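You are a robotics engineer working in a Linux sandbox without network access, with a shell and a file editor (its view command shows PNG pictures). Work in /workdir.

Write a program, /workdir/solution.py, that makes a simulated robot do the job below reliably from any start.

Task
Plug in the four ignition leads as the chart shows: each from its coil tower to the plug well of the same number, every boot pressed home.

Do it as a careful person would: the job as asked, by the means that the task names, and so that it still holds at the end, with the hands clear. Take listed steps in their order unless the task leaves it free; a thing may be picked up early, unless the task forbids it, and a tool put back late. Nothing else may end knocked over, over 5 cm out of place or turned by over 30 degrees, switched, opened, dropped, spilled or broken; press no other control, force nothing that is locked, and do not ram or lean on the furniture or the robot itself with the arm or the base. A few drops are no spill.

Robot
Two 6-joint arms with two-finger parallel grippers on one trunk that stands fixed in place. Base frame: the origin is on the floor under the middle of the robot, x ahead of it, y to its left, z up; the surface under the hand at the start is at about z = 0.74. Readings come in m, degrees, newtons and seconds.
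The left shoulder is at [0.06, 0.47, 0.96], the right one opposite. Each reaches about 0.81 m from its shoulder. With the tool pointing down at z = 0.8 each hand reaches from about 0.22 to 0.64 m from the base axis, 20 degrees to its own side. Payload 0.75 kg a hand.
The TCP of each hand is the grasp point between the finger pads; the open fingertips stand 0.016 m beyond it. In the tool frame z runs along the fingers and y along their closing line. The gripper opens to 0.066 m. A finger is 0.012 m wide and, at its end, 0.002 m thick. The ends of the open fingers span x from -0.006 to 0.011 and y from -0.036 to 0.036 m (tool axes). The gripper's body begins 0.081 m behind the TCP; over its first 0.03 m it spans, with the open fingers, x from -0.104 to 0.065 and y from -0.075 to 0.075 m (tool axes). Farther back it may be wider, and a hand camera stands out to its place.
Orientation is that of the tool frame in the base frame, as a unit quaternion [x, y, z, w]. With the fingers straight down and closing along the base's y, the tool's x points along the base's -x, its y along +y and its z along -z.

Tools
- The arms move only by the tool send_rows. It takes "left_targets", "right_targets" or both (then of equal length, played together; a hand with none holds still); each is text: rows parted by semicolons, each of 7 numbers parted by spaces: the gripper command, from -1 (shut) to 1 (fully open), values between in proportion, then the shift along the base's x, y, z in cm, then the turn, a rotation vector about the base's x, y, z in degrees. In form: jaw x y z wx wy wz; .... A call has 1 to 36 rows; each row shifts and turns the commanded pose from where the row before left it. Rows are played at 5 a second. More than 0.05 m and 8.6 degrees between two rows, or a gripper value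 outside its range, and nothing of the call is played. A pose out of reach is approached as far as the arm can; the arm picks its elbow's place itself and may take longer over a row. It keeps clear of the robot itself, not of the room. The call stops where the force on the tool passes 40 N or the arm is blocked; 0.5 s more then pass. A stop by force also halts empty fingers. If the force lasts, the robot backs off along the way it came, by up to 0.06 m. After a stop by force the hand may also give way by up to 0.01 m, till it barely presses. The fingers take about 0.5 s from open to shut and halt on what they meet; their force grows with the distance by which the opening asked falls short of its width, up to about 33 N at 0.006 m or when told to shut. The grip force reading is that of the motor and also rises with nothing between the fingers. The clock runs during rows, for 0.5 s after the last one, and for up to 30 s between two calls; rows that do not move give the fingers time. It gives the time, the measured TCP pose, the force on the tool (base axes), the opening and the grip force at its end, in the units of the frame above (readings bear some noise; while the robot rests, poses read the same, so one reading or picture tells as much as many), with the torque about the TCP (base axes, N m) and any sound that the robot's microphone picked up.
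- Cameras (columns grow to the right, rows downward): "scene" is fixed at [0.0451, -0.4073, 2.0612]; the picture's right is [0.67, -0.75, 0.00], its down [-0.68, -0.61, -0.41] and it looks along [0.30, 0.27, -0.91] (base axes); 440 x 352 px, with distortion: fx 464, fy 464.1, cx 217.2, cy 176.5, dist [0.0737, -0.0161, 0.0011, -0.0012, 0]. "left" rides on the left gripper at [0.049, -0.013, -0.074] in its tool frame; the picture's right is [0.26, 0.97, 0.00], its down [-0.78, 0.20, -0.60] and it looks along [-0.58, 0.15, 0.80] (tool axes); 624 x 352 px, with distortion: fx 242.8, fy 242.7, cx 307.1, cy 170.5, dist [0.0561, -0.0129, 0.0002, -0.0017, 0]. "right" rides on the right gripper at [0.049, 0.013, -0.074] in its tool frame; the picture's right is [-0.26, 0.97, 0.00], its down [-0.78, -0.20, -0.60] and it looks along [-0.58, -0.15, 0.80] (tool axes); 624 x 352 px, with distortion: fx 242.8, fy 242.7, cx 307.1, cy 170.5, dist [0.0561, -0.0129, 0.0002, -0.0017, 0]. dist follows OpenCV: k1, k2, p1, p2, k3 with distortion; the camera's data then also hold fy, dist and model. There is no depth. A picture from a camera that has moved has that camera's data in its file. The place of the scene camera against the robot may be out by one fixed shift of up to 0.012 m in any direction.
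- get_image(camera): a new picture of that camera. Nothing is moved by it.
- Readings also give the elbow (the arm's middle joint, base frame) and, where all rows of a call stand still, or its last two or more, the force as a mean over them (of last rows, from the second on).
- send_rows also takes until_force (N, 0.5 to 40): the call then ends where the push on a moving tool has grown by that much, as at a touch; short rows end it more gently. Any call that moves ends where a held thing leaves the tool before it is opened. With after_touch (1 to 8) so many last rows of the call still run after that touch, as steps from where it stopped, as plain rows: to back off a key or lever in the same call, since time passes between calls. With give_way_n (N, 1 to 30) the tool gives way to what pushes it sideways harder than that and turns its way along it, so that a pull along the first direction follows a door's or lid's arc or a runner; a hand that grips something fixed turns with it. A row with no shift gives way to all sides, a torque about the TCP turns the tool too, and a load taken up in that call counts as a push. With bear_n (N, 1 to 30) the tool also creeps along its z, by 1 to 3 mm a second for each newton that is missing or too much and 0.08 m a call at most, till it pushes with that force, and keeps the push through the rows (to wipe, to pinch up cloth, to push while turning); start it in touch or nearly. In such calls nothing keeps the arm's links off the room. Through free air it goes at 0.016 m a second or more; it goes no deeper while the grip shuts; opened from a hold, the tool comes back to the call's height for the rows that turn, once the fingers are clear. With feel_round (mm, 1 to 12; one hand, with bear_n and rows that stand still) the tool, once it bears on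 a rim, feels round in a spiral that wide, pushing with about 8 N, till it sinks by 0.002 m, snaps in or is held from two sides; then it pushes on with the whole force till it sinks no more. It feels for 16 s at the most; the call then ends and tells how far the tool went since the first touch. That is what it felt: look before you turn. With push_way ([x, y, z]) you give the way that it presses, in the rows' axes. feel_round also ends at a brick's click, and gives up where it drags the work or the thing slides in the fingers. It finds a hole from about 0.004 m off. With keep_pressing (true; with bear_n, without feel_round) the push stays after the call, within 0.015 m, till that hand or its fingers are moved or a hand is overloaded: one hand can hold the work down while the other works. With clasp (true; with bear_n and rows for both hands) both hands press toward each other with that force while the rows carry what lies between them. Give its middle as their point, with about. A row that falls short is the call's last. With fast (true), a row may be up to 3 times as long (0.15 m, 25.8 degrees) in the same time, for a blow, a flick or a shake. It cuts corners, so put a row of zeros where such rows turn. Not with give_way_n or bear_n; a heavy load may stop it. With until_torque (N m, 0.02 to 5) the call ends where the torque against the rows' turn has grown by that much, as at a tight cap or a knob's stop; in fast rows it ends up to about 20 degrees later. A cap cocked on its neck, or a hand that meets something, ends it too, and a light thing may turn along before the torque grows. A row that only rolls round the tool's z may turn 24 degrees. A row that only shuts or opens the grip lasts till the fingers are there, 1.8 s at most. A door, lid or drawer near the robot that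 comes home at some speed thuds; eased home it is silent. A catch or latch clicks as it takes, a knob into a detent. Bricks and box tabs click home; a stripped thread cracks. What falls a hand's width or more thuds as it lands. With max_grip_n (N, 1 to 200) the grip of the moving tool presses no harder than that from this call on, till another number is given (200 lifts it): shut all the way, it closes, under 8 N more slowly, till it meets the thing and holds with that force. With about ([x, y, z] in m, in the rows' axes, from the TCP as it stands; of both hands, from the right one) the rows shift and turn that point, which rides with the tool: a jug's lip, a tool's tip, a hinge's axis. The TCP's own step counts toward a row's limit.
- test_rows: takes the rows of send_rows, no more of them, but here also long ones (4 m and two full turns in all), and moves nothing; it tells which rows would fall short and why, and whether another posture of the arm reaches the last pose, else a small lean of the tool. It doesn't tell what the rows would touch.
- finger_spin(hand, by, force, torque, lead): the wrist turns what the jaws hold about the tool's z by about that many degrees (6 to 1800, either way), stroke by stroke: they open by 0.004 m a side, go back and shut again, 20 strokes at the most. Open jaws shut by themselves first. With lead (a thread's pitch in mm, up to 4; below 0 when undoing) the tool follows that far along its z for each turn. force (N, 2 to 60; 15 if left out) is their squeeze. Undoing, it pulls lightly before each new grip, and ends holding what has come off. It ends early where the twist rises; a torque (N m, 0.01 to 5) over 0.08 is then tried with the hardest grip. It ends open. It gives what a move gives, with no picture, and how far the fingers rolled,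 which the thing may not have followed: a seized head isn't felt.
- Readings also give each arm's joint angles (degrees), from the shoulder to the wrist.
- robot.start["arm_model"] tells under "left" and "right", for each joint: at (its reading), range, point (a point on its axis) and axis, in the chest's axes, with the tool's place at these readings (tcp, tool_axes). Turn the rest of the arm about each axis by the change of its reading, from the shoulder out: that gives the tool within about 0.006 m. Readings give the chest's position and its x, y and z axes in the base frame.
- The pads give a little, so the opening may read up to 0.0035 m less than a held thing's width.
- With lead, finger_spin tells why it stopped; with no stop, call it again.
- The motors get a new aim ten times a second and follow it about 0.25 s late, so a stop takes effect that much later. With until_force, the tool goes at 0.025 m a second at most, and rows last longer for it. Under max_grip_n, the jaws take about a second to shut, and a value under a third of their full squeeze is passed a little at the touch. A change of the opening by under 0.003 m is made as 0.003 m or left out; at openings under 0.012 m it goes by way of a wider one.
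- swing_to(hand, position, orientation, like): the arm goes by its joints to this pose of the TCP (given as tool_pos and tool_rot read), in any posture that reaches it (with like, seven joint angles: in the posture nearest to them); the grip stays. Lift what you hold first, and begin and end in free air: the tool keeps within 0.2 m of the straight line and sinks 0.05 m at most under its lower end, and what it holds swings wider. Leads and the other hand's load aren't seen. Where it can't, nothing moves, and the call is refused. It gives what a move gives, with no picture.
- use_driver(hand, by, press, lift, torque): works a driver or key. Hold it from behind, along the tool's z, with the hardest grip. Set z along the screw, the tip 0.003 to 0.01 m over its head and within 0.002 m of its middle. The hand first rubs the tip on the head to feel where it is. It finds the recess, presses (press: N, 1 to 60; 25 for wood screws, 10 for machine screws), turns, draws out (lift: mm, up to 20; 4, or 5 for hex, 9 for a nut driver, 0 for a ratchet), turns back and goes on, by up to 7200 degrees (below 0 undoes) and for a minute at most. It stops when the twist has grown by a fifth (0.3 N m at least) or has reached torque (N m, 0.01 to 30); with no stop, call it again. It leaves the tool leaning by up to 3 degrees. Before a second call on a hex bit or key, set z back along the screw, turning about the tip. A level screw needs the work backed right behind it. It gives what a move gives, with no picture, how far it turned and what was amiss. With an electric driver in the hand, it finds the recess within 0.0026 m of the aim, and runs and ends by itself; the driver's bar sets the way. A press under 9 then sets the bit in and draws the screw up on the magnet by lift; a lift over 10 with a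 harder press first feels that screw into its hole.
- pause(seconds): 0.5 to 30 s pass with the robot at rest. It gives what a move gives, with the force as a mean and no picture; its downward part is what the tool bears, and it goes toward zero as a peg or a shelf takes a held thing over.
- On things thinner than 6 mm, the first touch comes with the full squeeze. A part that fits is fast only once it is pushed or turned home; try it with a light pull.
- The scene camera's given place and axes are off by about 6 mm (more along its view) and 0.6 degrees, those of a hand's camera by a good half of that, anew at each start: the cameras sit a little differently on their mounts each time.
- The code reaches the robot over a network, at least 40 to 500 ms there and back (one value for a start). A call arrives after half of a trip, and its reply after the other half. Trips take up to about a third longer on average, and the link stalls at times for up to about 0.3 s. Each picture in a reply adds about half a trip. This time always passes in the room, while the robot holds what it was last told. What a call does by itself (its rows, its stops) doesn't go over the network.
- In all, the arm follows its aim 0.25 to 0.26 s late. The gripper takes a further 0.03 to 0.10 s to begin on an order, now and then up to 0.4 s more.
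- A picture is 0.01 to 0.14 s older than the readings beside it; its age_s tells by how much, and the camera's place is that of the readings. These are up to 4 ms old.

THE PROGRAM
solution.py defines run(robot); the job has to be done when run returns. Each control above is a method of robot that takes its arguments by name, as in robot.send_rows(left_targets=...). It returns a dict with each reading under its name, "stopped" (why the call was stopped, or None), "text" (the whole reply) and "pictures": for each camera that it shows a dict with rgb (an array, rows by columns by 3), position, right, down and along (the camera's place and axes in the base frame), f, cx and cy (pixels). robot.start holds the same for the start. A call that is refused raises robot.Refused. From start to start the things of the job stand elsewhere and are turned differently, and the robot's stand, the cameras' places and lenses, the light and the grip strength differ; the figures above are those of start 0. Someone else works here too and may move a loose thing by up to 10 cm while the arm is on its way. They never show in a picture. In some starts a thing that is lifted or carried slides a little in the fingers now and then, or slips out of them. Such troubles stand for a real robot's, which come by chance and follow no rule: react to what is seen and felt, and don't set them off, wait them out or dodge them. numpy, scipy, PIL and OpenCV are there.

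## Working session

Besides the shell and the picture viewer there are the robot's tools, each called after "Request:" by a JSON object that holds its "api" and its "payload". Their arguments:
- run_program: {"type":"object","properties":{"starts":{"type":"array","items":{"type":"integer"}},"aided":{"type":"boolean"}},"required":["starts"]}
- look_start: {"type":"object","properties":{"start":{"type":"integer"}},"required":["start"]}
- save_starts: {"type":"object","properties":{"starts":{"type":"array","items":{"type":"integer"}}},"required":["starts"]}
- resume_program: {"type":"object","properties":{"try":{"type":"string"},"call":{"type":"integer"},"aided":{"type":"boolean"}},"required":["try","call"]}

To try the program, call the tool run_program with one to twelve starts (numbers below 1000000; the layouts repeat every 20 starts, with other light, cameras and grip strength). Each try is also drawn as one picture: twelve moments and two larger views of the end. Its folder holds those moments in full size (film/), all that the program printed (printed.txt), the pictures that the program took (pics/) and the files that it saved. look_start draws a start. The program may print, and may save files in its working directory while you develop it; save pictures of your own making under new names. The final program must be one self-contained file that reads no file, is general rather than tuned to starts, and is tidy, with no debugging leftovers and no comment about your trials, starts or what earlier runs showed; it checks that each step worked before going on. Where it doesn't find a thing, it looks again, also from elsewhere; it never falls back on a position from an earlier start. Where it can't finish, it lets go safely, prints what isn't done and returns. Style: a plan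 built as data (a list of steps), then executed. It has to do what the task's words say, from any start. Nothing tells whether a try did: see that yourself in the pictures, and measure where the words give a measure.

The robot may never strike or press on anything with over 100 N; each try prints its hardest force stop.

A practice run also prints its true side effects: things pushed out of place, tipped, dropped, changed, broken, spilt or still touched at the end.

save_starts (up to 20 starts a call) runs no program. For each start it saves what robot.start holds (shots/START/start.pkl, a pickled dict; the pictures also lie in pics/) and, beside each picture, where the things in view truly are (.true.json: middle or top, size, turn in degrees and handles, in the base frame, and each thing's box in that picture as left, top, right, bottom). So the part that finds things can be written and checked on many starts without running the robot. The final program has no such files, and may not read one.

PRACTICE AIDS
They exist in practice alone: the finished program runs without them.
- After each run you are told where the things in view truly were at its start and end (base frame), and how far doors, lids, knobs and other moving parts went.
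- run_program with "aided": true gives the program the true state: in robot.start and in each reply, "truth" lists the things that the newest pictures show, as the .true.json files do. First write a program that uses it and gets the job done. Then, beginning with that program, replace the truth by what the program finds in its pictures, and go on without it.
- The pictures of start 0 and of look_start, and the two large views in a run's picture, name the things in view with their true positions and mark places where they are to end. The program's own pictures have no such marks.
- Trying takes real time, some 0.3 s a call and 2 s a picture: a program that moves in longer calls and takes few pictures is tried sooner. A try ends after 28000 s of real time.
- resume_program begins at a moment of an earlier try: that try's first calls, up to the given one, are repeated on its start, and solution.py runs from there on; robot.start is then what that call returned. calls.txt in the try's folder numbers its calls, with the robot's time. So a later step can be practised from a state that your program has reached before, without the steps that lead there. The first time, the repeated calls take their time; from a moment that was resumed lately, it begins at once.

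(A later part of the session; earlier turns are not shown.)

```bash
cd /workdir && cat build.sh && wc -l src/*.py dev/*.py && cat src/head.py src/a_geometry.py src/b_pictures.py
```

```text
#!/bin/bash
# build.sh [extra files...]  -> solution.py
cd /workdir
cat src/head.py src/[a-z]_*.py "$@" > solution.py
python -c "import ast;ast.parse(open('solution.py').read())" && wc -l solution.py
   129 src/a_geometry.py
   118 src/b_pictures.py
   220 src/c_survey.py
   191 src/d_boots.py
   140 src/e_motion.py
   410 src/f_job.py
    12 src/head.py
    74 dev/ba.py
    37 dev/brief.py
    47 dev/core.py
    23 dev/e1.py
    22 dev/e2.py
    20 dev/e3.py
    23 dev/e4.py
     8 dev/e4h.py
    21 dev/e5.py
     4 dev/ed.py
    44 dev/geo.py
    41 dev/kin.py
    22 dev/kin0.py
    62 dev/lib0.py
    29 dev/m1.py
    12 dev/m2.py
    34 dev/m3.py
    39 dev/m4.py
    22 dev/m5.py
    39 dev/rec.py
    13 dev/show.py
     8 dev/t1.py
     9 dev/t2.py
    20 dev/t3.py
    19 dev/t4.py
    16 dev/t5.py
     9 dev/t6.py
    14 dev/t7.py
    51 dev/x1.py
    24 dev/x2.py
  2026 total
"""Plug four ignition leads into their coil towers and plug wells."""
from contextlib import suppress
from dataclasses import dataclass
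from functools import cached_property
from itertools import product

import cv2
import numpy as np
from numpy import radians as rad
from numpy.linalg import inv, norm
from scipy.spatial.transform import Rotation

# ---------------------------------------------------------------- geometry

UP = np.array([0.0, 0.0, 1.0])
TOOL_DOWN = np.diag([-1.0, 1.0, -1.0])


def unit(v):
    return v / np.maximum(np.linalg.norm(v, axis=-1, keepdims=True), 1e-12)


def wrap(angle):
    return (angle + np.pi) % (2 * np.pi) - np.pi


def turn(rotvec):
    return cv2.Rodrigues(np.asarray(rotvec, float))[0]


def rotvec(matrix):
    return Rotation.from_matrix(matrix).as_rotvec()


def level(heading):
    return np.array([np.cos(heading), np.sin(heading), 0.0])


def pose(position=(0, 0, 0), axes=np.eye(3)):
    result = np.eye(4)
    result[:3, :3], result[:3, 3] = axes, position
    return result


def nudge(six):
    """The pose of a shift and a rotation vector."""
    return pose(six[:3], turn(six[3:]))


def place(frame, points):
    return np.asarray(points) @ frame[:3, :3].T + frame[:3, 3]


def shifted(frame, by):
    return pose(frame[:3, 3] + by, frame[:3, :3])


def rolled(frame, angle):
    return frame @ pose(axes=turn(UP * angle))


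def tool_axes(heading, lean, bank=0.0):
    """Fingers leaning from straight down towards a heading, closing across it."""
    return Rotation.from_euler("ZXY", [heading, bank, -lean]).as_matrix() @ TOOL_DOWN


def tool_angles(frame):
    heading, bank, lean = Rotation.from_matrix(frame[:3, :3] @ TOOL_DOWN).as_euler("ZXY")
    return np.array([heading, -lean, bank])


def tool_pose(where, heading, lean, point=(0, 0, 0)):
    """The tool pose that brings a point of the tool to a place."""
    axes = tool_axes(heading, lean)
    return pose(np.asarray(where) - axes @ point, axes)


def slopes(function, at, step=1e-5):
    """The value of a function and its Jacobian."""
    value = function(at)
    return value, np.stack([(function(at + step * e) - value) / step for e in np.eye(len(at))], -1)


class Arm:
    """Kinematics of one arm: waist, shoulder, elbow and a three-joint wrist."""

    JOINTS = [0, 1, 3, 4, 5, 6]

    def __init__(self, model, chest):
        self.low, self.high = np.radians(model["range"])[self.JOINTS].T
        self.low[[2, 4]] = rad(12), rad(6)  # elbow and wrist stay bent
        self.points = place(chest, model["point"])[self.JOINTS]
        self.axes = unit(np.array(model["axis"])[self.JOINTS] @ chest[:3, :3].T)
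        axes = Rotation.from_matrix(np.transpose(model["tool_axes"])).as_matrix()
        self.tool = self.first_pose = chest @ pose(model["tcp"], axes)
        self.tool, self.points, self.axes = self.chain(-np.radians(model["at"])[self.JOINTS])
        self.shoulder, elbow, wrist = self.points[[1, 2, 4]]
        self.upper, self.fore = np.linalg.norm([elbow - self.shoulder, wrist - elbow], axis=1)
        self.wrist_in_tool = place(inv(self.tool), wrist)
        self.zero = self.arm_angles(elbow - self.shoulder, wrist - elbow)

    @staticmethod
    def arm_angles(upper, fore):
        rise = np.arctan2(upper[2], upper[0])
        return np.array([0.0, -rise, rise - np.arctan2(fore[2], fore[0])])

    def chain(self, joints):
        """The tool pose, and a point on and the direction of each joint's axis."""
        moved, points, axes = np.eye(4), [], []
        for point, axis, angle in zip(self.points, self.axes, joints):
            points.append(place(moved, point))
            axes.append(moved[:3, :3] @ axis)
            rotation = turn(axis * angle)
            moved = moved @ pose(point - rotation @ point, rotation)
        return moved @ self.tool, np.array(points), np.array(axes)

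    def forward(self, joints):
        return self.chain(joints)[0]

    def jacobian(self, joints):
        tool, points, axes = self.chain(joints)
        return np.hstack([np.cross(axes, tool[:3, 3] - points), axes]).T

    def bearing(self, position):
        return np.arctan2(*(position - self.shoulder)[1::-1])

    def inverse(self, tool):
        """Joint angles with the elbow up and the wrist bent forwards; straight if out of reach."""
        wrist = place(tool, self.wrist_in_tool)
        span = wrist - self.shoulder
        length = np.linalg.norm(span)
        a, b = self.upper, self.fore
        bend = np.arccos(np.clip((length**2 - a * a - b * b) / (2 * a * b), -1, 1))
        rise = np.arcsin(span[2] / length) + np.arctan2(b * np.sin(bend), a + b * np.cos(bend))
        first = np.array([self.bearing(wrist) * self.axes[0, 2], -rise, bend]) - self.zero
        straight, _, axes = self.chain(np.r_[first, 0, 0, 0])
        basis = np.column_stack([axes[3], axes[4], np.cross(axes[3], axes[4])])
        rest = basis.T @ tool[:3, :3] @ straight[:3, :3].T @ basis
        last = Rotation.from_matrix(rest).as_euler("XYX")
        return np.r_[first, last * [1, 1, np.sign(axes[3] @ axes[5])]]

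# ---------------------------------------------------------------- pictures

# The outer edge, the end and the inner edge of a shut finger, and its knuckle, in the tool frame.
FINGER_EDGES = np.array([[[14.4, 15.2, -14.3], [8.7, 3.6, 13.4]], [[4.5, 0, 16.3], [0, 0, 16.3]],
                         [[-2.2, 0.2, 14.1], [-9.3, 2.2, -5.6]]]) / 1000
FINGER_PARTS = [np.array([[18.5, 23.7, -34.4], [8.2, 2.5, 15.9], [6, 0, 16.3], [-1.4, 0, 16.3], [-23, 6, -44],
                          [-5, 35, -60]]) / 1000,
                np.array([[18, 20, -32], [23, 30, -41], [26, 34, -50], [23, 34, -62], [15, 8, -62]]) / 1000]
STEP = np.array([-1, -1, -1, 0, 1, 1, 1]) / 3
RIDGE = np.array([-1, -0.5, 0, 1, 1, 1, 0, -0.5, -1]) / 3


def ramp(values, zero, one):
    return np.clip((values - zero) / (one - zero), 0, 1)


class View:
    """A picture of a hand's camera; `camera` is the best guess of where it was taken from."""

    def __init__(self, picture, opening):
        self.rgb = picture["rgb"].astype(np.float32)
        self.grey = np.log(self.rgb.mean(2) + 12)
        self.focal = np.array([picture["f"], picture.get("fy", picture["f"])])
        self.centre = np.array([picture["cx"], picture["cy"]])
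        self.distortion = np.array(picture.get("dist", np.zeros(5)), float)
        self.read = pose(picture["position"], np.column_stack([picture[k] for k in ("right", "down", "along")]))
        self.camera, self.opening = self.read, opening
        self.free = np.ones(self.grey.shape, np.float32)

    @cached_property
    def colours(self):
        """For each colour, how much each pixel is of it, from 0 to 1."""
        red, green, blue = np.moveaxis(np.log(cv2.GaussianBlur(self.rgb, None, 0.6) + 8), 2, 0)
        a, b = red - green, blue - green
        return {
            "red": ramp(a + b, 0.35, 0.6) * ramp(a, 0.45, 0.7),
            "yellow": ramp(-b, 0.55, 0.8) * ramp(a, -0.25, -0.1) * ramp(a, 0.55, 0.4),
            "green": ramp(-a, 0.2, 0.45) * ramp(-b, 0.0, 0.2),
            "blue": ramp(b, 0.2, 0.42) * ramp(-a, 0.1, 0.3),
            "stem": ramp(a + b, 0.08, 0.22) * ramp(a, 0.2, 0.35) * ramp(a, 1.05, 0.85),
            "brass": ramp(-b, 0.42, 0.65) * ramp(a, -0.1, 0.05),
            "dark": ramp(self.rgb.max(2), 125, 85) * ramp(np.hypot(a, b), 0.55, 0.3),
        }

    @cached_property
    def features(self):
        """Pictures that get brighter from a boot's body, stem or pin to what lies behind."""
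        red, green, blue = np.moveaxis(self.rgb, 2, 0)
        return {"value": self.rgb.max(2) / 150, "stem": (2 * green - red - blue) / 80,
                "brass": np.log((blue + 12) / (green + 12)) * 0.7}

    def hide_fingers(self, tool):
        for side in (1, -1):
            for part in FINGER_PARTS:
                corners = self.project(place(tool, (part + [0, self.opening / 2, 0]) * [1, side, 1]))
                cv2.fillConvexPoly(self.free, cv2.convexHull(corners.astype(np.int32)), 0)
        self.free = cv2.erode(self.free, np.ones((5, 5)))

    def project(self, points, camera=None):
        local = place(inv(self.camera if camera is None else camera), points)
        flat = local[..., :2] / np.maximum(local[..., 2:], 1e-3)
        k1, k2, p1, p2, k3 = self.distortion
        x, y = np.moveaxis(np.clip(flat, -20, 20), -1, 0)
        r2 = np.minimum(x * x + y * y, 3)
        gain = 1 + r2 * (k1 + r2 * (k2 + r2 * k3)) + 2 * (p1 * y + p2 * x)
        return np.stack([x * gain + p2 * r2, y * gain + p1 * r2], -1) * self.focal + self.centre

    def rays(self, pixels):
        flat = (np.reshape(pixels, (-1, 1, 2)) - self.centre) / self.focal
        flat = cv2.undistortPoints(flat, np.eye(3), self.distortion)[:, 0]
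        return unit(np.column_stack([flat, np.ones(len(flat))])) @ self.camera[:3, :3].T

    def on_level(self, rays, height):
        origin = self.camera[:3, 3]
        return origin + rays * ((height - origin[2]) / np.minimum(rays[:, 2], -0.05))[:, None]

    @staticmethod
    def sample(image, pixels, border=cv2.BORDER_REPLICATE):
        grid = np.reshape(pixels, (-1, pixels.shape[-2], 2)).astype(np.float32)
        values = cv2.remap(image, grid, None, cv2.INTER_LINEAR, borderMode=border)
        return values.reshape(pixels.shape[:-1] + image.shape[2:])

    def shows(self, pixels):
        return self.sample(self.free, pixels, cv2.BORDER_CONSTANT) > 0.99

    def profiles(self, image, pixels, normals, reach):
        """The image along each normal, in steps of half a pixel."""
        steps = np.arange(-2 * reach, 2 * reach + 1) / 2
        return self.sample(image, pixels[:, None] + steps[:, None] * normals[:, None])


def best_match(profiles, kernel):
    """Where (pixels from the middle) and how strongly each profile matches a kernel."""
    response = np.lib.stride_tricks.sliding_window_view(profiles, len(kernel), 1) @ kernel
    offsets = (np.arange(response.shape[1]) - response.shape[1] // 2) / 2
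    inner = response[:, 1:-1]
    peaks = (inner >= response[:, :-2]) & (inner >= response[:, 2:])
    nearness = 1 - 0.5 * (offsets[1:-1] / offsets[-1]) ** 2
    best, rows = (inner * peaks * nearness).argmax(1), np.arange(len(inner))
    before, top, after = (response[rows, best + k] for k in range(3))
    between = np.clip((before - after) / np.minimum(before - 2 * top + after, -1e-9) / 4, -0.25, 0.25)
    return offsets[best + 1] + between, top * peaks[rows, best]


def adjust(misses, guess, prior, information, rounds=3):
    """Robust least squares of misses (in standard deviations) under a Gaussian prior."""
    for _ in range(rounds):
        miss, jacobian = slopes(misses, guess)
        weighted = jacobian.T / (1 + (miss / 2) ** 2)
        total = information + weighted @ jacobian
        guess = guess - np.linalg.solve(total, weighted @ miss + information @ (guess - prior))
    return guess, inv(total)


def circle(count):
    angles = np.arange(count) * 2 * np.pi / count
    return np.column_stack([np.cos(angles), np.sin(angles), np.zeros(count)])
```

```bash
cd /workdir && cat src/c_survey.py src/d_boots.py
```

```text
# ---------------------------------------------------------------- sockets and calibration


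@dataclass(eq=False)
class Fixture:
    """A block with four numbered sockets, each of which shows as a ring on its top."""

    name: str
    sockets: dict  # number: place on the top
    shades: list  # (radius, brightness up to that radius) of a socket from above
    edges: list  # (radius, kernel of the brightness outwards)
    half_size: tuple


COVER = Fixture("cover", {n: (0, (2.5 - n) * 0.088, 0) for n in (1, 2, 3, 4)},
                [(0.0083, 0), (0.0114, 1), (0.0158, 0), (0.021, 1)],
                [(0.01145, -STEP), (0.01586, STEP)], (0.052, 0.19))
COIL = Fixture("coil", {1: (0.024, 0.029, 0), 2: (-0.024, -0.029, 0), 3: (-0.024, 0.029, 0), 4: (0.024, -0.029, 0)},
               [(0.0041, 0), (0.0055, 1), (0.008, 0.1)], [(0.0048, RIDGE)], (0.042, 0.046))
COVER_HEIGHT = 0.06


class Survey:
    """A Kalman filter over the arms' errors, the cameras' mounts and the places of the fixtures.

    For each hand it holds six lasting joint errors, six that change as the arm moves, and the
    error of the camera's mount; for each fixture its place and its turn about the vertical.
    """

    HANDS = {"left": 0, "right": 18}
    FIXTURES = {COVER: 36, COIL: 40}
    PLAY = rad([0.05, 0.07, 0.08, 0.2, 0.2, 0.2])

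    def __init__(self, start):
        chest = pose(start["chest position"], np.transpose(start["chest axes"]))
        self.arms = {name: Arm(start["arm_model"][name], chest) for name in self.HANDS}
        self.mounts = {name: inv(arm.first_pose) @ View(start["pictures"][name], 0).read
                       for name, arm in self.arms.items()}
        hand = np.r_[rad([1, 1, 1.5, 3, 3, 3]), self.PLAY, 0.0025, 0.0025, 0.004, rad([0.35] * 3)]
        cover, coil = [0.05, 0.12, 0.004, 0.03], [0.012, 0.012, 0.002, 0.03]
        spread = np.diag(np.r_[hand, hand, cover, coil])
        spread[40:43, 36:39] = spread[36:39, 36:39]
        self.covariance = spread @ spread.T
        self.state = np.r_[np.zeros(36), 0.55, 0.08, 0.8, 0, 0.55, -0.225, 0.804, 0]
        self.last_joints = {name: np.zeros(6) for name in self.HANDS}
        self.finger_fits = {name: 0 for name in self.HANDS}
        self.found, self.filled = set(), set()

    def joint_errors(self, hand, state=None):
        return (self.state if state is None else state)[self.HANDS[hand]:][:12].reshape(2, 6).sum(0)

    def tool(self, hand, joints, state=None):
        return self.arms[hand].forward(joints + self.joint_errors(hand, state))

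    def mount(self, hand, state=None):
        return self.mounts[hand] @ nudge((self.state if state is None else state)[self.HANDS[hand] + 12:][:6])

    def frame(self, fixture, state=None):
        *position, yaw = (self.state if state is None else state)[self.FIXTURES[fixture]:][:4]
        return pose(position, turn(UP * yaw))

    def socket(self, fixture, number, state=None):
        return place(self.frame(fixture, state), fixture.sockets[number])

    @property
    def table(self):
        return self.frame(COVER)[2, 3] - COVER_HEIGHT

    def register(self, hand, view):
        """Learn from the empty sockets in a picture and set its camera. Gives the sockets seen."""
        joints = self.arms[hand].inverse(view.read @ inv(self.mounts[hand]))
        self.forget_play(hand, joints)

        def camera(state):
            return self.tool(hand, joints, state) @ self.mount(hand, state)

        if view.opening > 0.03 and self.finger_fits[hand] < 3:
            self.fit_fingers(hand, view)
        view.camera = camera(self.state)
        view.hide_fingers(self.tool(hand, joints))
        rings = self.trusted(hand, self.match_rings(view, camera))
        while rings:
            state, covariance, sharp = self.fit_rings(view, camera, rings)
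            if len(sharp) == len(rings):
                self.state, self.covariance = state, covariance
                self.found |= {hand} | {fixture for fixture, _ in rings}
                break
            rings = self.trusted(hand, sharp)
        view.tool, view.camera = self.tool(hand, joints), camera(self.state)
        return list(rings)

    def trusted(self, hand, rings):
        """A fixture is first known by all its rings, and a hand's errors by three."""
        whole = {f for f in self.FIXTURES if all((f, n) in rings for n in f.sockets)}
        rings = {key: pixel for key, pixel in rings.items() if key[0] in whole | self.found}
        return rings if hand in self.found or len(rings) >= 3 else {}

    def fit_fingers(self, hand, view):
        """Learn where the camera sits from the outline of the open fingers."""
        lines = [(np.linspace(*edge[::side], 8) + [0, view.opening / 2, 0]) * [1, side, 1]
                 for side in (1, -1) for edge in FINGER_EDGES]
        guess, information = self.state, inv(self.covariance)
        for reach, noise in ((18, 4), (12, 2.5), (6, 1.5), (4, 1.5)):
            pixels = view.project(lines, self.mount(hand, guess))
            normals = np.repeat(unit(pixels[:, -1] - pixels[:, 0])[:, ::-1] * [-1, 1], 8, 0)
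            pixels = pixels.reshape(-1, 2)
            offsets, strengths = best_match(view.profiles(view.grey, pixels, normals, reach), STEP)

            def misses(state):
                moved = view.project(np.vstack(lines), self.mount(hand, state)) - pixels
                return ((moved * normals).sum(1) - offsets) * (strengths > 0.15) / noise

            guess, covariance = adjust(misses, guess, self.state, information, 2)
        if np.mean((strengths > 0.15) & (abs(offsets) < 1)) > 0.7:
            self.state, self.covariance = guess, covariance
            self.finger_fits[hand] += 1

    def forget_play(self, hand, joints):
        keep, at = np.ones(len(self.state)), self.HANDS[hand] + 6 + np.arange(6)
        keep[at] = 0.95 * np.exp(-norm(joints - self.last_joints[hand]) / rad(25))
        self.state = self.state * keep
        self.covariance = self.covariance * np.outer(keep, keep)
        self.covariance[at, at] += self.PLAY**2 * (1 - keep[at] ** 2)
        self.last_joints[hand] = joints

    def match_rings(self, view, camera):
        """The pixels of the rings that best fit the pattern of the sockets, if only one set does."""
        keys = [(f, n) for f in self.FIXTURES for n in f.sockets
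                if (f, n) not in self.filled and norm(self.socket(f, n) - view.camera[:3, 3]) < 90 * f.edges[-1][0]]
        if not keys:
            return {}
        heights = np.array([self.socket(*key)[2] for key in keys])

        def seeming_places(state):
            points = place(view.camera @ inv(camera(state)), [self.socket(*key, state) for key in keys])
            return view.on_level(unit(points - view.camera[:3, 3]), heights)[:, :2].ravel()

        expected, jacobian = slopes(seeming_places, self.state)
        spread = jacobian @ self.covariance @ jacobian.T + 0.002**2 * np.eye(len(expected))
        reaches = np.minimum(3.5 * np.sqrt(np.diag(spread)), 0.3).reshape(-1, 2)
        candidates = [ring_candidates(view, key[0], self.socket(*key), reach) for key, reach in zip(keys, reaches)]
        sets = [grow_set((k, c), candidates, expected, spread) for k in range(len(keys)) for c in range(len(candidates[k]))]
        if not sets:
            return {}
        score, chosen = max(sets, key=lambda item: item[0])
        rival = max([s for s, other in sets if not set(other) & set(chosen)], default=0)
        if score < rival + 0.4:
            return {}
        return {keys[k]: view.project(np.r_[candidates[k][c][:2], heights[k]]) for k, c in chosen}

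    def fit_rings(self, view, camera, rings):
        """The state and covariance that fit the rings' edges, and the rings whose edges agree."""
        information = inv(self.covariance)

        def project(state, offsets):
            points = np.array([self.socket(*key, state) for key in rings])
            return view.project(points[offsets[0]] + offsets[1], camera(state))

        centres = np.arange(len(rings)), 0
        seen = np.array(list(rings.values()))
        guess = self.state
        for noise in (30, 5, 1):
            guess, _ = adjust(lambda s: (project(s, centres) - seen).ravel() / noise, guess, self.state, information, 2)
        spokes = circle(24)
        edges = [(k, radius, kernel) for k, (fixture, _) in enumerate(rings) for radius, kernel in fixture.edges]
        rims = np.repeat([k for k, _, _ in edges], len(spokes)), np.vstack([spokes * radius for _, radius, _ in edges])
        for _ in range(2):
            pixels = project(guess, rims)
            loops = pixels.reshape(len(edges), -1, 2)
            normals = unit(np.roll(loops, -1, 1) - np.roll(loops, 1, 1))[..., ::-1] * [-1, 1]
            found = [best_match(view.profiles(view.grey, loop, normal, 4), kernel)
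                     for loop, normal, (_, _, kernel) in zip(loops, normals, edges)]
            offsets, strengths = np.hstack(found)
            normals, weights = normals.reshape(-1, 2), (strengths > 0.04) * view.shows(pixels) / 0.6

            def misses(state):
                return (((project(state, rims) - pixels) * normals).sum(1) - offsets) * weights

            guess, covariance = adjust(misses, guess, self.state, information, 2)
        agreed = np.bincount(rims[0], abs(misses(guess)) + 9 * (weights == 0) < 1.5) / np.bincount(rims[0])
        return guess, covariance, {key: rings[key] for key, share in zip(rings, agreed) if share > 0.45}


def ring_candidates(view, fixture, centre, reach):
    """(x, y, likeness) of the places near `centre` that look like one of the fixture's sockets."""
    size = fixture.shades[-1][0]
    pitch, half = size / 16, 16
    radii = np.hypot(*np.mgrid[-half:half + 1, -half:half + 1]) * pitch
    template = np.select([radii < radius for radius, _ in fixture.shades], [s for _, s in fixture.shades], fixture.shades[-1][1])
    template = cv2.GaussianBlur(template.astype(np.float32), None, 1.0)
    nx, ny = (np.minimum(reach / pitch, 250) + half + 2).astype(int)
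    grid = centre + np.moveaxis(np.mgrid[-nx:nx + 1, -ny:ny + 1, 0:1], 0, -1)[:, :, 0] * pitch
    pixels = view.project(grid)
    shown = view.shows(pixels)
    likeness = cv2.matchTemplate(view.sample(view.grey, pixels), template, cv2.TM_CCOEFF_NORMED)
    likeness[cv2.blur(shown.astype(np.float32), (2 * half, 2 * half))[half:-half, half:-half] < 0.8] = 0
    peaks = np.argwhere((likeness > 0.3) & (likeness == cv2.dilate(likeness, np.ones((half, half), np.uint8))))
    found = [(*grid[i + half, j + half, :2], likeness[i, j]) for i, j in peaks]
    return sorted(found, key=lambda item: -item[2])[:6]


def grow_set(seed, candidates, expected, spread):
    """Add to one (socket, candidate) pair the best pairs that agree with it. Gives (score, pairs)."""
    chosen, score, options = [], 0.0, [seed]
    while True:
        agreeing = []
        for k, c in options:
            at = slice(2 * k, 2 * k + 2)
            miss = candidates[k][c][:2] - expected[at]
            distance = miss @ np.linalg.solve(spread[at, at], miss)
            if distance < 14:
                agreeing.append((candidates[k][c][2] - 0.015 * distance, k, c, at, miss))
        if not agreeing:
            return score, chosen
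        gain, k, c, at, miss = max(agreeing, key=lambda item: item[0])
        pull = spread[:, at] @ inv(spread[at, at])
        expected, spread = expected + pull @ miss, spread - pull @ spread[at]
        chosen, score = chosen + [(k, c)], score + gain
        options = [(k, c) for k in range(len(candidates)) if k not in dict(chosen) for c in range(len(candidates[k]))]

# ---------------------------------------------------------------- boots
# A boot's frame lies in the middle of its square body, with z towards the end that is plugged in.


def revolved(*profile):
    return np.vstack([circle(16) * radius + UP * z for z, radius in profile]) / 1000


def rounded_box(half_sizes, radius):
    angles = np.linspace(0, np.pi / 2, 4)
    octant = np.array([level(a) * np.cos(b) + UP * np.sin(b) for a in angles for b in angles])
    corner = np.array(half_sizes) - radius + radius * octant
    return np.vstack([corner * signs for signs in product((1, -1), repeat=3)]) / 1000


def dots(towards, across, along):
    return np.array(list(product([towards], across, along))) / 1000


BOOT_HALF = 0.0103
BODY = rounded_box((10.1, 10.1, 17.45), 3.2)
CONE = revolved((-17.4, 6.65), (-27.6, 4.05))
BAND_EDGES = (-0.0101, -0.0047)


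@dataclass(eq=False)
class Kind:
    """What sets a long boot apart from a short one."""

    name: str
    fixture: Fixture
    nose: np.ndarray  # points on the part that goes into the socket
    nose_dots: np.ndarray
    nose_colour: str
    heading: float  # of the tool that plugs it in, where nothing speaks against it

    @property
    def tip(self):
        return UP * self.nose[:, 2].max()

    def height(self, frame):
        """How far a boot's middle is over its lowest point."""
        return -(np.vstack([BODY, self.nose]) @ frame[2, :3]).min()


LONG = Kind("long", COVER, revolved((17.4, 7.75), (55.4, 7.75), (57.4, 5.75)), dots(7, (-3, 3), (24, 34, 44, 52)), "stem", rad(-20))
SHORT = Kind("short", COIL, revolved((17.4, 3.75), (31.7, 3.75), (33.6, 3.25), (35, 1.9), (35.5, 0)),
             dots(3, (-1, 1), (23, 27, 31)), "brass", rad(45))


@dataclass(eq=False)
class Boot:
    number: int
    colour: str
    kind: Kind
    frame: np.ndarray = None  # where it was last seen or left
    entered: bool = False  # it stands in its socket
    seated: bool = False

    def __str__(self):
        return f"{self.kind.name} boot {self.number} ({self.colour})"


def likeness(view, boot, centres, axes):
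    """How much the picture looks like this boot at each of many places, from 0 to 1."""
    across = unit(np.cross(axes, view.camera[:3, 3] - centres))
    frames = np.stack([np.cross(across, axes), across, axes], 1)

    def share(colour, points, hidden=0.35):
        pixels = view.project(centres[:, None] + points @ frames)
        return np.where(view.shows(pixels), view.sample(view.colours[colour], pixels), hidden).mean(1)

    band = share(boot.colour, dots(9, (-4, 0, 4), (-8.5, -6.5)), 0)
    body = share("dark", np.vstack([dots(9, (-4.5, 4.5), (-13.5, -1.5, 14.5)), dots(4, [0], (-22, -26))]))
    cable = share(boot.colour, dots(2, [0], (-32, -35)))
    beside = share(boot.colour, dots(0, (-17, 17), [-7.5]), 0)
    nose = share(boot.kind.nose_colour, boot.kind.nose_dots, 0.1)
    nose *= 1 - 0.2 * share(boot.kind.nose_colour, dots(0, [0], [5]) + boot.kind.tip, 0)
    return band * body**2 * (0.6 + 0.4 * cable) * (1 - 0.8 * beside) * (1 if boot.entered else nose)


def frame_along(centre, axis, up=UP):
    across = unit(np.cross(axis, up))
    return pose(centre, np.column_stack([np.cross(across, axis), across, axis]))


def search_boot(view, boot, floor, rises=(0, 0.008, 0.02), dips=(0, 15, 30, 45, 60)):
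    """The likeliest frame of a boot whose colour band is some patch of its colour, and its likeness.

    The boot is tried at several rises over a floor, with its tip dipping by several angles.
    """
    mask = (view.colours[boot.colour] * view.free > 0.5).astype(np.uint8)
    _, _, stats, middles = cv2.connectedComponentsWithStats(mask)
    headings = circle(60)
    best = None, 0.0
    for dip, rise in product(rad(dips), rises):
        axes = headings * np.cos(dip) - UP * np.sin(dip)
        height = floor + rise + boot.kind.height(frame_along(0 * UP, axes[0])) + 0.0075 * np.sin(dip) + 0.008 * np.cos(dip)
        rays = view.rays(middles)
        bands = view.on_level(rays, height)
        scales = view.focal[0] / np.maximum((bands - view.camera[:3, 3]) @ view.camera[:3, 2], 1e-3)
        areas = stats[:, cv2.CC_STAT_AREA] / scales**2
        for k in np.flatnonzero((areas > 2e-5) & (areas < 4e-4) & (scales > 450)):
            centres = bands[k] + 0.008 * unit(rays[k] - axes * (axes @ rays[k])[:, None]) + 0.0075 * axes
            scores = likeness(view, boot, centres, axes) * (1 - 2 * rise - 0.05 * dip)
            if scores.max() > best[1]:
                best = frame_along(centres[scores.argmax()], axes[scores.argmax()]), scores.max()
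    return best


def search_near(view, boot, frame, spread):
    """The likeliest frame of a boot within about `spread` (a shift and a turn) of a given one."""
    draws = np.random.default_rng(0).normal(size=(3, 1500, 6))
    for shrink, draw in zip((1, 0.5, 0.25), draws):
        changes = draw * spread * shrink
        axes = Rotation.from_rotvec(changes[:, 3:]).apply(UP) @ frame[:3, :3].T
        scores = likeness(view, boot, place(frame, changes[:, :3]), axes)
        good = np.argsort(scores - 0.01 * (draw**2).sum(1))[-30:]
        frame = frame @ nudge(changes[good].mean(0))
    return frame, scores[good].mean()


def boot_edges(view, boot, frame):
    """Points of a boot's visible edges, their outward normals in the picture, and what rises across them."""
    parts = [(BODY, "value"), (CONE, "value"), (boot.kind.nose, boot.kind.nose_colour)][:2 if boot.entered else 3]
    hulls, edges = [], []
    for points, _ in parts:
        pixels = view.project(place(frame, points)).astype(np.float32)
        order = cv2.convexHull(pixels, returnPoints=False)[:, 0]
        hulls.append((points[order], pixels[order]))
    for (points, pixels), (_, feature) in zip(hulls, parts):
        sides = np.roll(pixels, -1, 0) - pixels
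        lengths = norm(sides, axis=1)
        marks = np.arange(0, lengths.sum() - 0.1, max(2, lengths.sum() / 60))
        side = np.searchsorted(lengths.cumsum(), marks, "right")
        part = 1 - ((lengths.cumsum()[side] - marks) / lengths[side])[:, None]
        spots = pixels[side] + part * sides[side]
        clear = [all(other is pixels or cv2.pointPolygonTest(other, spot.tolist(), True) < -1.5 for _, other in hulls)
                 for spot in spots]
        on_edge = points[side] + part * (np.roll(points, -1, 0) - points)[side]
        edges.append((on_edge[clear], (unit(sides[side])[:, ::-1] * [1, -1])[clear], feature))
    eye = place(inv(frame), view.camera[:3, 3])
    for face in circle(4):
        if unit(eye - face * BOOT_HALF) @ face > 0.3:
            for z, outwards in zip(BAND_EDGES, (1, -1)):
                points = face * BOOT_HALF + np.cross(face, UP) * np.linspace(-0.006, 0.006, 7)[:, None] + UP * z
                pixels = view.project(place(frame, points))
                normal = unit(pixels[-1] - pixels[0])[::-1] * [1, -1]
                inwards = view.project(place(frame, points[0] + UP * 0.001 * outwards)) - pixels[0]
                edges.append((points, np.tile(normal * np.sign(normal @ inwards), (7, 1)), "value"))
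    return [edge for edge in edges if len(edge[0])]


def fit_boot(view, boot, start, expected, spread, width=1.0, hints=lambda frame: []):
    """Fit a boot's edges to a picture from a first frame, given the expected one and the spread of that.

    The boot may be rolled anyhow, and squeezed to a width along the expected y. `hints` gives
    further misses of a frame. Gives the frame and the share of its edges that were found.
    """
    def frame_of(state, squash=1.0):
        return rolled(expected @ nudge(np.r_[state[:5], 0]) @ np.diag([1, squash, 1, 1]), state[5])

    def project(state, points):
        return view.project(place(frame_of(state, state[6]), points))

    def fit(roll):
        squash = min(width / np.ptp(BODY @ turn(UP * roll)[1]), 1)
        prior, change = np.r_[np.zeros(5), roll, squash], inv(expected) @ start
        guess = np.r_[change[:3, 3], np.cross(UP, change[:3, 2])[:2], roll, squash]
        information = np.diag(1 / np.r_[spread, rad(10), 0.005 if squash > 0.97 else 0.1] ** 2)
        for reach, noise in ((8, 2.0), (6, 1.2), (4, 0.8), (4, 0.6)):
            edges = boot_edges(view, boot, frame_of(guess, guess[6]))
            offsets, strengths = np.hstack([
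                best_match(view.profiles(view.features[feature], project(guess, points), normals, reach), STEP)
                for points, normals, feature in edges])
            points, normals = (np.vstack([edge[k] for edge in edges]) for k in (0, 1))
            pixels = project(guess, points)
            shown = view.shows(pixels)
            weights = np.clip(strengths / 0.1 - 0.5, 0, 1) * shown / noise

            def misses(state):
                across = ((project(state, points) - pixels) * normals).sum(1)
                return np.r_[(across - offsets) * weights, hints(frame_of(state))]

            guess, _ = adjust(misses, guess, prior, information, 2)
        agreed = (weights > 0) * np.exp(-(offsets / 2) ** 2)
        return frame_of(guess), agreed.sum() / max(shown.sum(), 40), guess, pixels, offsets, agreed > .5, shown

    best = max(map(fit, rad([0, -25, 25, 45])), key=lambda item: item[1])
    fit_boot.last = best[2], None, *best[3:]  # DEV
    return best[:2]
```

```bash
cd /workdir && cat src/e_motion.py && cat dev/rec.py dev/brief.py dev/core.py dev/ed.py
```

```text
# ---------------------------------------------------------------- motion

SLACK = rad([0.16, 0.55, 0.38, 0.25, 0.25, 0.25])  # how far an aim may lead a joint that friction holds
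STIFFNESS = np.array([90.0, 245.0, 290.0, 55.0, 85.0, 15.0])  # of the joints, N m a radian


class Trouble(Exception):
    """A step did not work."""


class Hand:
    """One arm with its gripper and camera. The poses it takes and gives are true ones."""

    def __init__(self, robot, name, survey):
        self.robot, self.name, self.survey, self.arm = robot, name, survey, survey.arms[name]
        self.reply, self.opening = robot.start, 0.066
        self.aim, self.lead = self.arm.inverse(self.arm.first_pose), np.zeros(6)
        self.parked, self.snapped = False, False

    def reading(self, what):
        return np.array(self.reply[f"{self.name}_{what}"])

    @property
    def joints(self):
        return self.arm.inverse(pose(self.reading("tool_pos"), Rotation.from_quat(self.reading("tool_rot")).as_matrix()))

    @property
    def pose(self):
        return self.survey.tool(self.name, self.joints)

    @property
    def force(self):
        return self.reading("contact_force")

    @property
    def holding(self):
        return self.opening == 0 and 0.008 < self.reading("gripper_width") < 0.027

    @property
    def sag(self):
        """How far the aim has to lie beyond the joints in free air, friction aside."""
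        return self.aim - self.lead - self.joints

    def joints_for(self, tool):
        return self.arm.inverse(tool) - self.survey.joint_errors(self.name)

    def ease(self, tool):
        """How far (radians) a pose is from the limits of the joints."""
        joints = self.joints_for(tool)
        return min((joints - self.arm.low).min(), (self.arm.high - joints).min())

    def jacobian(self, point):
        """How a point of the tool moves with the joints."""
        shift, spin = np.split(self.arm.jacobian(self.joints), 2)
        return shift + np.cross(spin.T, self.pose[:3, :3] @ point).T

    def play(self, aims, rest=0):
        """Send the joints through these aims, one a row, and rest for some rows."""
        aims = list(aims)
        aims += [aims[-1] if aims else self.aim] * rest
        jaw, self.parked = np.clip(self.opening / 0.033 - 1, -1, 1), False
        for first in range(0, len(aims), 36):
            path = [self.aim] + aims[first:first + 36]
            poses = [self.arm.forward(aim) for aim in path]
            rows = [np.r_[jaw, 100 * (b - a)[:3, 3], np.degrees(rotvec(b[:3, :3] @ a[:3, :3].T))]
                    for a, b in zip(poses, poses[1:])]
            text = ";".join(" ".join(f"{value:.4f}" for value in row) for row in rows)
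            try:
                self.reply = self.robot.send_rows(**{f"{self.name}_targets": text})
            except self.robot.Refused as refusal:
                raise Trouble(f"a move was refused: {refusal}") from refusal
            self.aim = path[-1]
            self.snapped |= "snap" in self.reply["text"]
            for change in np.diff(path, axis=0):
                self.lead = np.clip(self.lead + change, -SLACK, SLACK)
            if self.reply["stopped"] or "out of reach" in self.reply["text"]:
                self.aim, self.lead = self.joints, np.zeros(6)
                raise Trouble(f"the {self.name} arm fell short: {self.reply['stopped'] or 'out of reach'}")

    def line(self, start, end, stride=0.03):
        """Evenly spaced aims from one to another, close enough for rows."""
        poses = [self.arm.forward(aim) for aim in np.linspace(start, end, 9)]
        count = max(max(norm((b - a)[:3, 3]) / stride, norm(rotvec(b[:3, :3] @ a[:3, :3].T)) / rad(7))
                    for a, b in zip(poses, poses[1:]))
        return list(np.linspace(start, end, int(8 * count) + 2)[1:])

    def move(self, *tools, stride=0.03, rest=1):
        """Go through these poses, or as near to them as the joints allow."""
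        aims = [self.aim]
        for tool in tools:
            aim = np.clip(self.joints_for(tool), self.arm.low + rad(2), self.arm.high - rad(2))
            aims += self.line(aims[-1], aim, stride)
        self.play(aims[1:], rest)

    def correct(self, tool):
        """Make a short move that allows for the joints' sag and friction."""
        change = self.joints_for(tool) - self.joints
        self.play(self.line(self.aim, self.aim + change + np.sign(change) * SLACK - self.lead, 0.008))

    def rise(self, height):
        """The change of the joints that lifts the tool straight up."""
        return self.joints_for(shifted(self.pose, UP * height)) - self.joints_for(self.pose)

    def step(self, point, shift):
        """Shift a point of the tool finely. The wrist only follows the change of height."""
        jacobian, wrist = self.jacobian(point), self.rise(shift[2])[3:]
        change = np.linalg.solve(jacobian[:, :3], shift - jacobian[:, 3:] @ wrist)
        change += (np.sign(change) * SLACK[:3] - self.lead[:3]) * (abs(change) > rad(0.04))
        self.play(self.line(self.aim, self.aim + np.r_[change, wrist], 0.008))

    def glide(self, point, goal, within):
        """Lower a point of the tool to a place, the more slowly the farther it is off sideways."""
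        for _ in range(14):
            miss = goal - place(self.pose, point)
            off = norm(miss[:2])
            if miss[2] > -0.0015 and off < within:
                return
            down = 0.003 if off > within else 0.006
            self.step(point, np.r_[0.8 * miss[:2], np.clip(miss[2], -down, max(miss[2] - 0.002, 0))])

    def push(self, point, force, sunk):
        """Follow a point of the tool that has sunk, and add a force there by aiming beyond the soft joints."""
        self.play(self.line(self.aim, self.aim + self.rise(-sunk) + force @ self.jacobian(point) / STIFFNESS))

    def grip(self, opening):
        self.opening = opening
        self.play([], rest=2)

    def look(self):
        view = View(self.robot.get_image(camera=self.name)["pictures"][self.name], self.reading("gripper_width"))
        view.rings = self.survey.register(self.name, view)
        return view

    def viewpoint(self, target, distance, heading, lean):
        """A pose in reach, near the one asked, whose camera sees the target clear of the fingers."""
        sight = self.survey.mount(self.name)[:3, 3] + distance * np.array([-np.sin(rad(13)), 0, np.cos(rad(13))])
        changes = sorted(((h, l) for h in range(-60, 61, 10) for l in range(-30, 41, 10)), key=norm)
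        tools = (tool_pose(target, heading + rad(h), lean + rad(l), sight) for h, l in changes)
        return next((tool for tool in tools if self.ease(tool) > rad(8)), None)

# ---- dev recorder
import pickle, traceback, time
np.set_printoptions(precision=4, suppress=True, linewidth=220)
class Rec:
    def __init__(s, robot):
        s.r, s.start, s.Refused, s.n = robot, robot.start, robot.Refused, 0
        s.log = [('start', {}, s.slim(robot.start))]; s.truth = robot.start.get('truth')
    def slim(s, r):
        d = dict(r); d['pictures'] = {c: {k: v for k, v in p.items() if k != 'rgb'} for c, p in (r.get('pictures') or {}).items()}
        return d
    def note(s, kind, **k): s.log.append((kind, k, None))
    def __getattr__(s, name):
        def f(**k):
            r = getattr(s.r, name)(**k); s.n += 1; d = s.slim(r); d['n'] = s.n; s.log.append((name, k, d))
            if r.get('truth'): s.truth = r['truth']
            return r
        return f
_play = Hand.play
def play(self, aims, *a, **k):
    try: return _play(self, aims, *a, **k)
    finally: self.robot.note('aim', hand=self.name, aim=self.aim.copy(), joints=self.joints, wrench=np.r_[self.reading('contact_force'), self.reading('ft_torque')])
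Hand.play = play
OUT=open('dev.txt','w')
def dev(what, boot=None, **k):
    REC.note('dev', what=what, boot=None if boot is None else (boot.number, boot.colour, boot.kind.name), **k)
    def fmt(n,v):
        if isinstance(v,np.ndarray) and v.shape==(4,4): return f"{(v[:3,3]*1000).round(1)} ax{v[:3,2].round(3)}"
        if n in('miss','gap','width'): return np.round(np.array(v)*1000,1)
        if isinstance(v,dict): return {a:round(float(b),2) for a,b in v.items()}
        return np.round(v,2) if isinstance(v,(float,np.ndarray,np.floating)) else v
    print(REC.n, what, '' if boot is None else f'{boot.number}{boot.kind.name[0].upper()}', *[f'{n}={fmt(n,v)}' for n,v in k.items()], file=OUT, flush=True)
_run = run
def run(robot):
    global REC
    REC = Rec(robot)
    try: _run(REC)
    except Exception: print(traceback.format_exc()[-600:]); print(traceback.format_exc(),file=OUT,flush=True)
    finally: pickle.dump(REC.log, open('log.pkl', 'wb'))
import sys,re,glob,pickle,numpy as np
def brief(dd,full):
    log=pickle.load(open(dd+'/log.pkl','rb'));n=0;out=[];cur='';pr=[];key=None;bad=False;rows=[];checks=[]
    def flush():
        nonlocal pr,cur
        if pr:
            m=max(p[1] for p in pr);cur+=f" P{len(pr)}({pr[-1][0]:.0f}mm {m:.0f}N{'!' if pr[-1][2] else ''})";pr=[]
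    for k,a,r in log:
        if r and 'n' in r: n=r['n']
        if k!='dev': continue
        w=a['what'];b=a['boot'] and f"{a['boot'][0]}{a['boot'][2][0].upper()}"
        if w=='press': pr.append((a['miss'][2]*1000,a['force'][2],a['snapped']));continue
        flush()
        if w=='gap' and not cur: checks.append(f"{b}:{a['gap']*1000:.1f}"+('' if a['quality']>.7 and a['score']>.5 else f"(q{a['quality']:.2f} s{a['score']:.2f})"));continue
        if w=='calibrated': continue
        if not cur: cur=f'{n:3d} {b}'
        if w=='find': cur+=f" f{a['score']:.1f}"
        elif w=='grasp': cur+=f" {a['hand'][0].upper()}{a['angle']:.0f}"+(f"r{a['roll']:.0f}" if abs(a['roll'])>1 else '')+(f"(m{a['merit']:.1f})" if a['merit']<.6 else '')
        elif w=='measure': cur+=f" q{a['quality']:.2f}"+(f"/dip{-np.degrees(np.arcsin(a['frame'][2,2])):.0f}" if abs(a['frame'][2,2])>.15 else '')+(f"/rest{a['rest']:.1f}" if abs(a['rest'])>1.5 else '')
        elif w=='gripped': cur+=f" w{a['width']*1000:.0f}"+(f" miss{(a['miss']*1000).round().astype(int)}" if abs(a['miss']).max()>.0025 else '')
        elif w=='held': cur+=(f" h{a['quality']:.2f}" if a['quality']<.75 else '')+(f" H{(a['held'][:3,3]*1000).round().astype(int)}" if abs(a['held'][:3,3]-[.0025,0,.0075]).max()>.004 else '')
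        elif w=='carry': cur+=f" hd{a['heading']:.0f}"+(f"(m{a['merit']:.1f})" if a['merit']<.6 else '')
        elif w=='shove': cur+=f" SHOVE{'!' if a['snapped'] else ''}"
        elif w=='gap': cur+=f" g{a['gap']*1000:.1f}"+('' if a['quality']>.7 else f"(q{a['quality']:.2f})")
        elif w=='TROUBLE': cur+=f" **@{n} {a['why'][:70]}**"
        elif w=='done': rows.append(cur+('' if a['seated'] else ' NOT'));cur=''
        else: cur+=' '+w.upper()
    rows.append(cur)
    print('==',dd.split('/')[-1],'checks',' '.join(checks))
    for r in rows:
        if r and (full or re.search(r'\*\*|NOT|SHOVE|P.*P| h0| H\[|3\dN|f0\.[01]|\(m|miss|q0\.[0-5]|[A-Z]{4}',r)): print(r)
    t=open(dd+'/dev.txt').read()
    if 'Traceback' in t: print(t[-500:])
full='-a' in sys.argv
for d in [a for a in sys.argv[1:] if a[0]!='-']:
    d,_,only=d.partition(':')
    for dd in sorted(glob.glob(f'/workdir/runs/{int(d):03d}_start{only or "*"}'),key=lambda s:int(s.split('start')[-1])): brief(dd,full)
from geo import *
import time
for f in ['head.py']+sorted(x for x in os.listdir('/workdir/src') if x[1]=='_' and x.endswith('.py')):
    exec(compile(open('/workdir/src/'+f).read(),f,'exec'))
def draw_rings(sv,v,seen=(),k=1):
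    im=np.clip(v.rgb*np.where(v.free>0,1,.6)[...,None]+np.where(v.free>0,0,1)[...,None]*[40,0,0],0,255).astype(np.uint8)
    if k>1: im=up(im,k)
    for f in (COVER,COIL):
        for n in f.sockets:
            for u in v.project(sv.socket(f,n)+circle(12)*f.edges[-1][0]):
                if abs(u).max()<2000: cv2.circle(im,tuple(np.round(((u+.5)*k-.5)*16).astype(int).tolist()),12,(0,255,0) if (f,n) in seen else (255,0,255),-1,cv2.LINE_AA,4)
    return im
def LOG(run,start):
    d=f'/workdir/runs/{run:03d}_start{start}';log=pickle.load(open(d+'/log.pkl','rb'))
    class Pic(dict):
        def __missing__(s,k):
            if k=='rgb': return cv2.imread(s['file'])[:,:,::-1].copy()
            raise KeyError(k)
    files=[(f,json.load(open(f))) for f in sorted(glob.glob(d+'/pics/*.json')) if 'true' not in f];at={}
    for kind,k,r in log:
        if r:
            for c,p in r['pictures'].items():
                i=next((i for i,(f,j) in enumerate(files) if i>at.get(c,-1) and f.endswith(c+'.json') and np.allclose(j['position'],p['position'],atol=1e-6) and j.get('age_s')==p.get('age_s')),None)
                if i is not None: at[c]=i
                r['pictures'][c]=Pic(p,file=files[i][0][:-4]+'png' if i is not None else None)
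    return log
def replay(run,start,sv=None):
    """yields (hand, view, tag, truth, survey)"""
    log=LOG(run,start);sv=Survey(log[0][2]);last=log[0][2]
    for i,(kind,k,r) in enumerate(log):
        if kind=='get_image':
            h=k['camera'];v=View(r['pictures'][h],last[h+'_gripper_width']);v.rings=sv.register(h,v);v.n=r['n'];v.last=last
            tag=log[i+1][1]['tag'] if i+1<len(log) and log[i+1][0]=='tag' else ''
            yield h,v,tag,r.get('truth'),sv
        elif kind=='send_rows': last=r
NUM={'red':1,'yellow':2,'green':3,'blue':4}
def true_frame(T,c,kind):
    T={t['name']:t for t in T} if isinstance(T,list) else T
    if f'{c} {kind.name} boot' not in T or f'{c} ignition lead' not in T: return None
    m=np.array(T[f'{c} {kind.name} boot']['centre']);e=np.array(T[f'{c} ignition lead']['corners'][0 if kind is LONG else 1]);a=unit(m-e)
    return frame_along(m-a*(kind.tip[2]-.029)/2,a,UP if abs(a[2])<.9 else np.array([1.,0,0]))
def draw_fit(v,k=3,w=130,h=200):
    g,cov,px,off,ok,shown=fit_boot.last;c=np.clip(px,[0,0],[623,351]);c=(c.min(0)+c.max(0))/2
    x=int(np.clip(c[0]-w/2,0,624-w));y=int(np.clip(c[1]-h/2,0,352-h));im=up(v.rgb[y:y+h,x:x+w].astype(np.uint8),k)
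    for u,o,s in zip(px,ok,shown):
        cv2.circle(im,tuple(np.round(((u-[x,y]+.5)*k-.5)*16).astype(int).tolist()),14,(0,255,255) if o else (255,0,255) if s else (90,90,90),-1,cv2.LINE_AA,4)
    return im
def sub(f,a,b):
    f='/workdir/src/'+f;s=open(f).read(); assert a in s,(f,a); open(f,'w').write(s.replace(a,b))
def between(f,a,b,new):
    f='/workdir/src/'+f;s=open(f).read();i=s.index(a);j=s.index(b,i) if b else len(s);open(f,'w').write(s[:i]+new+s[j:])
```

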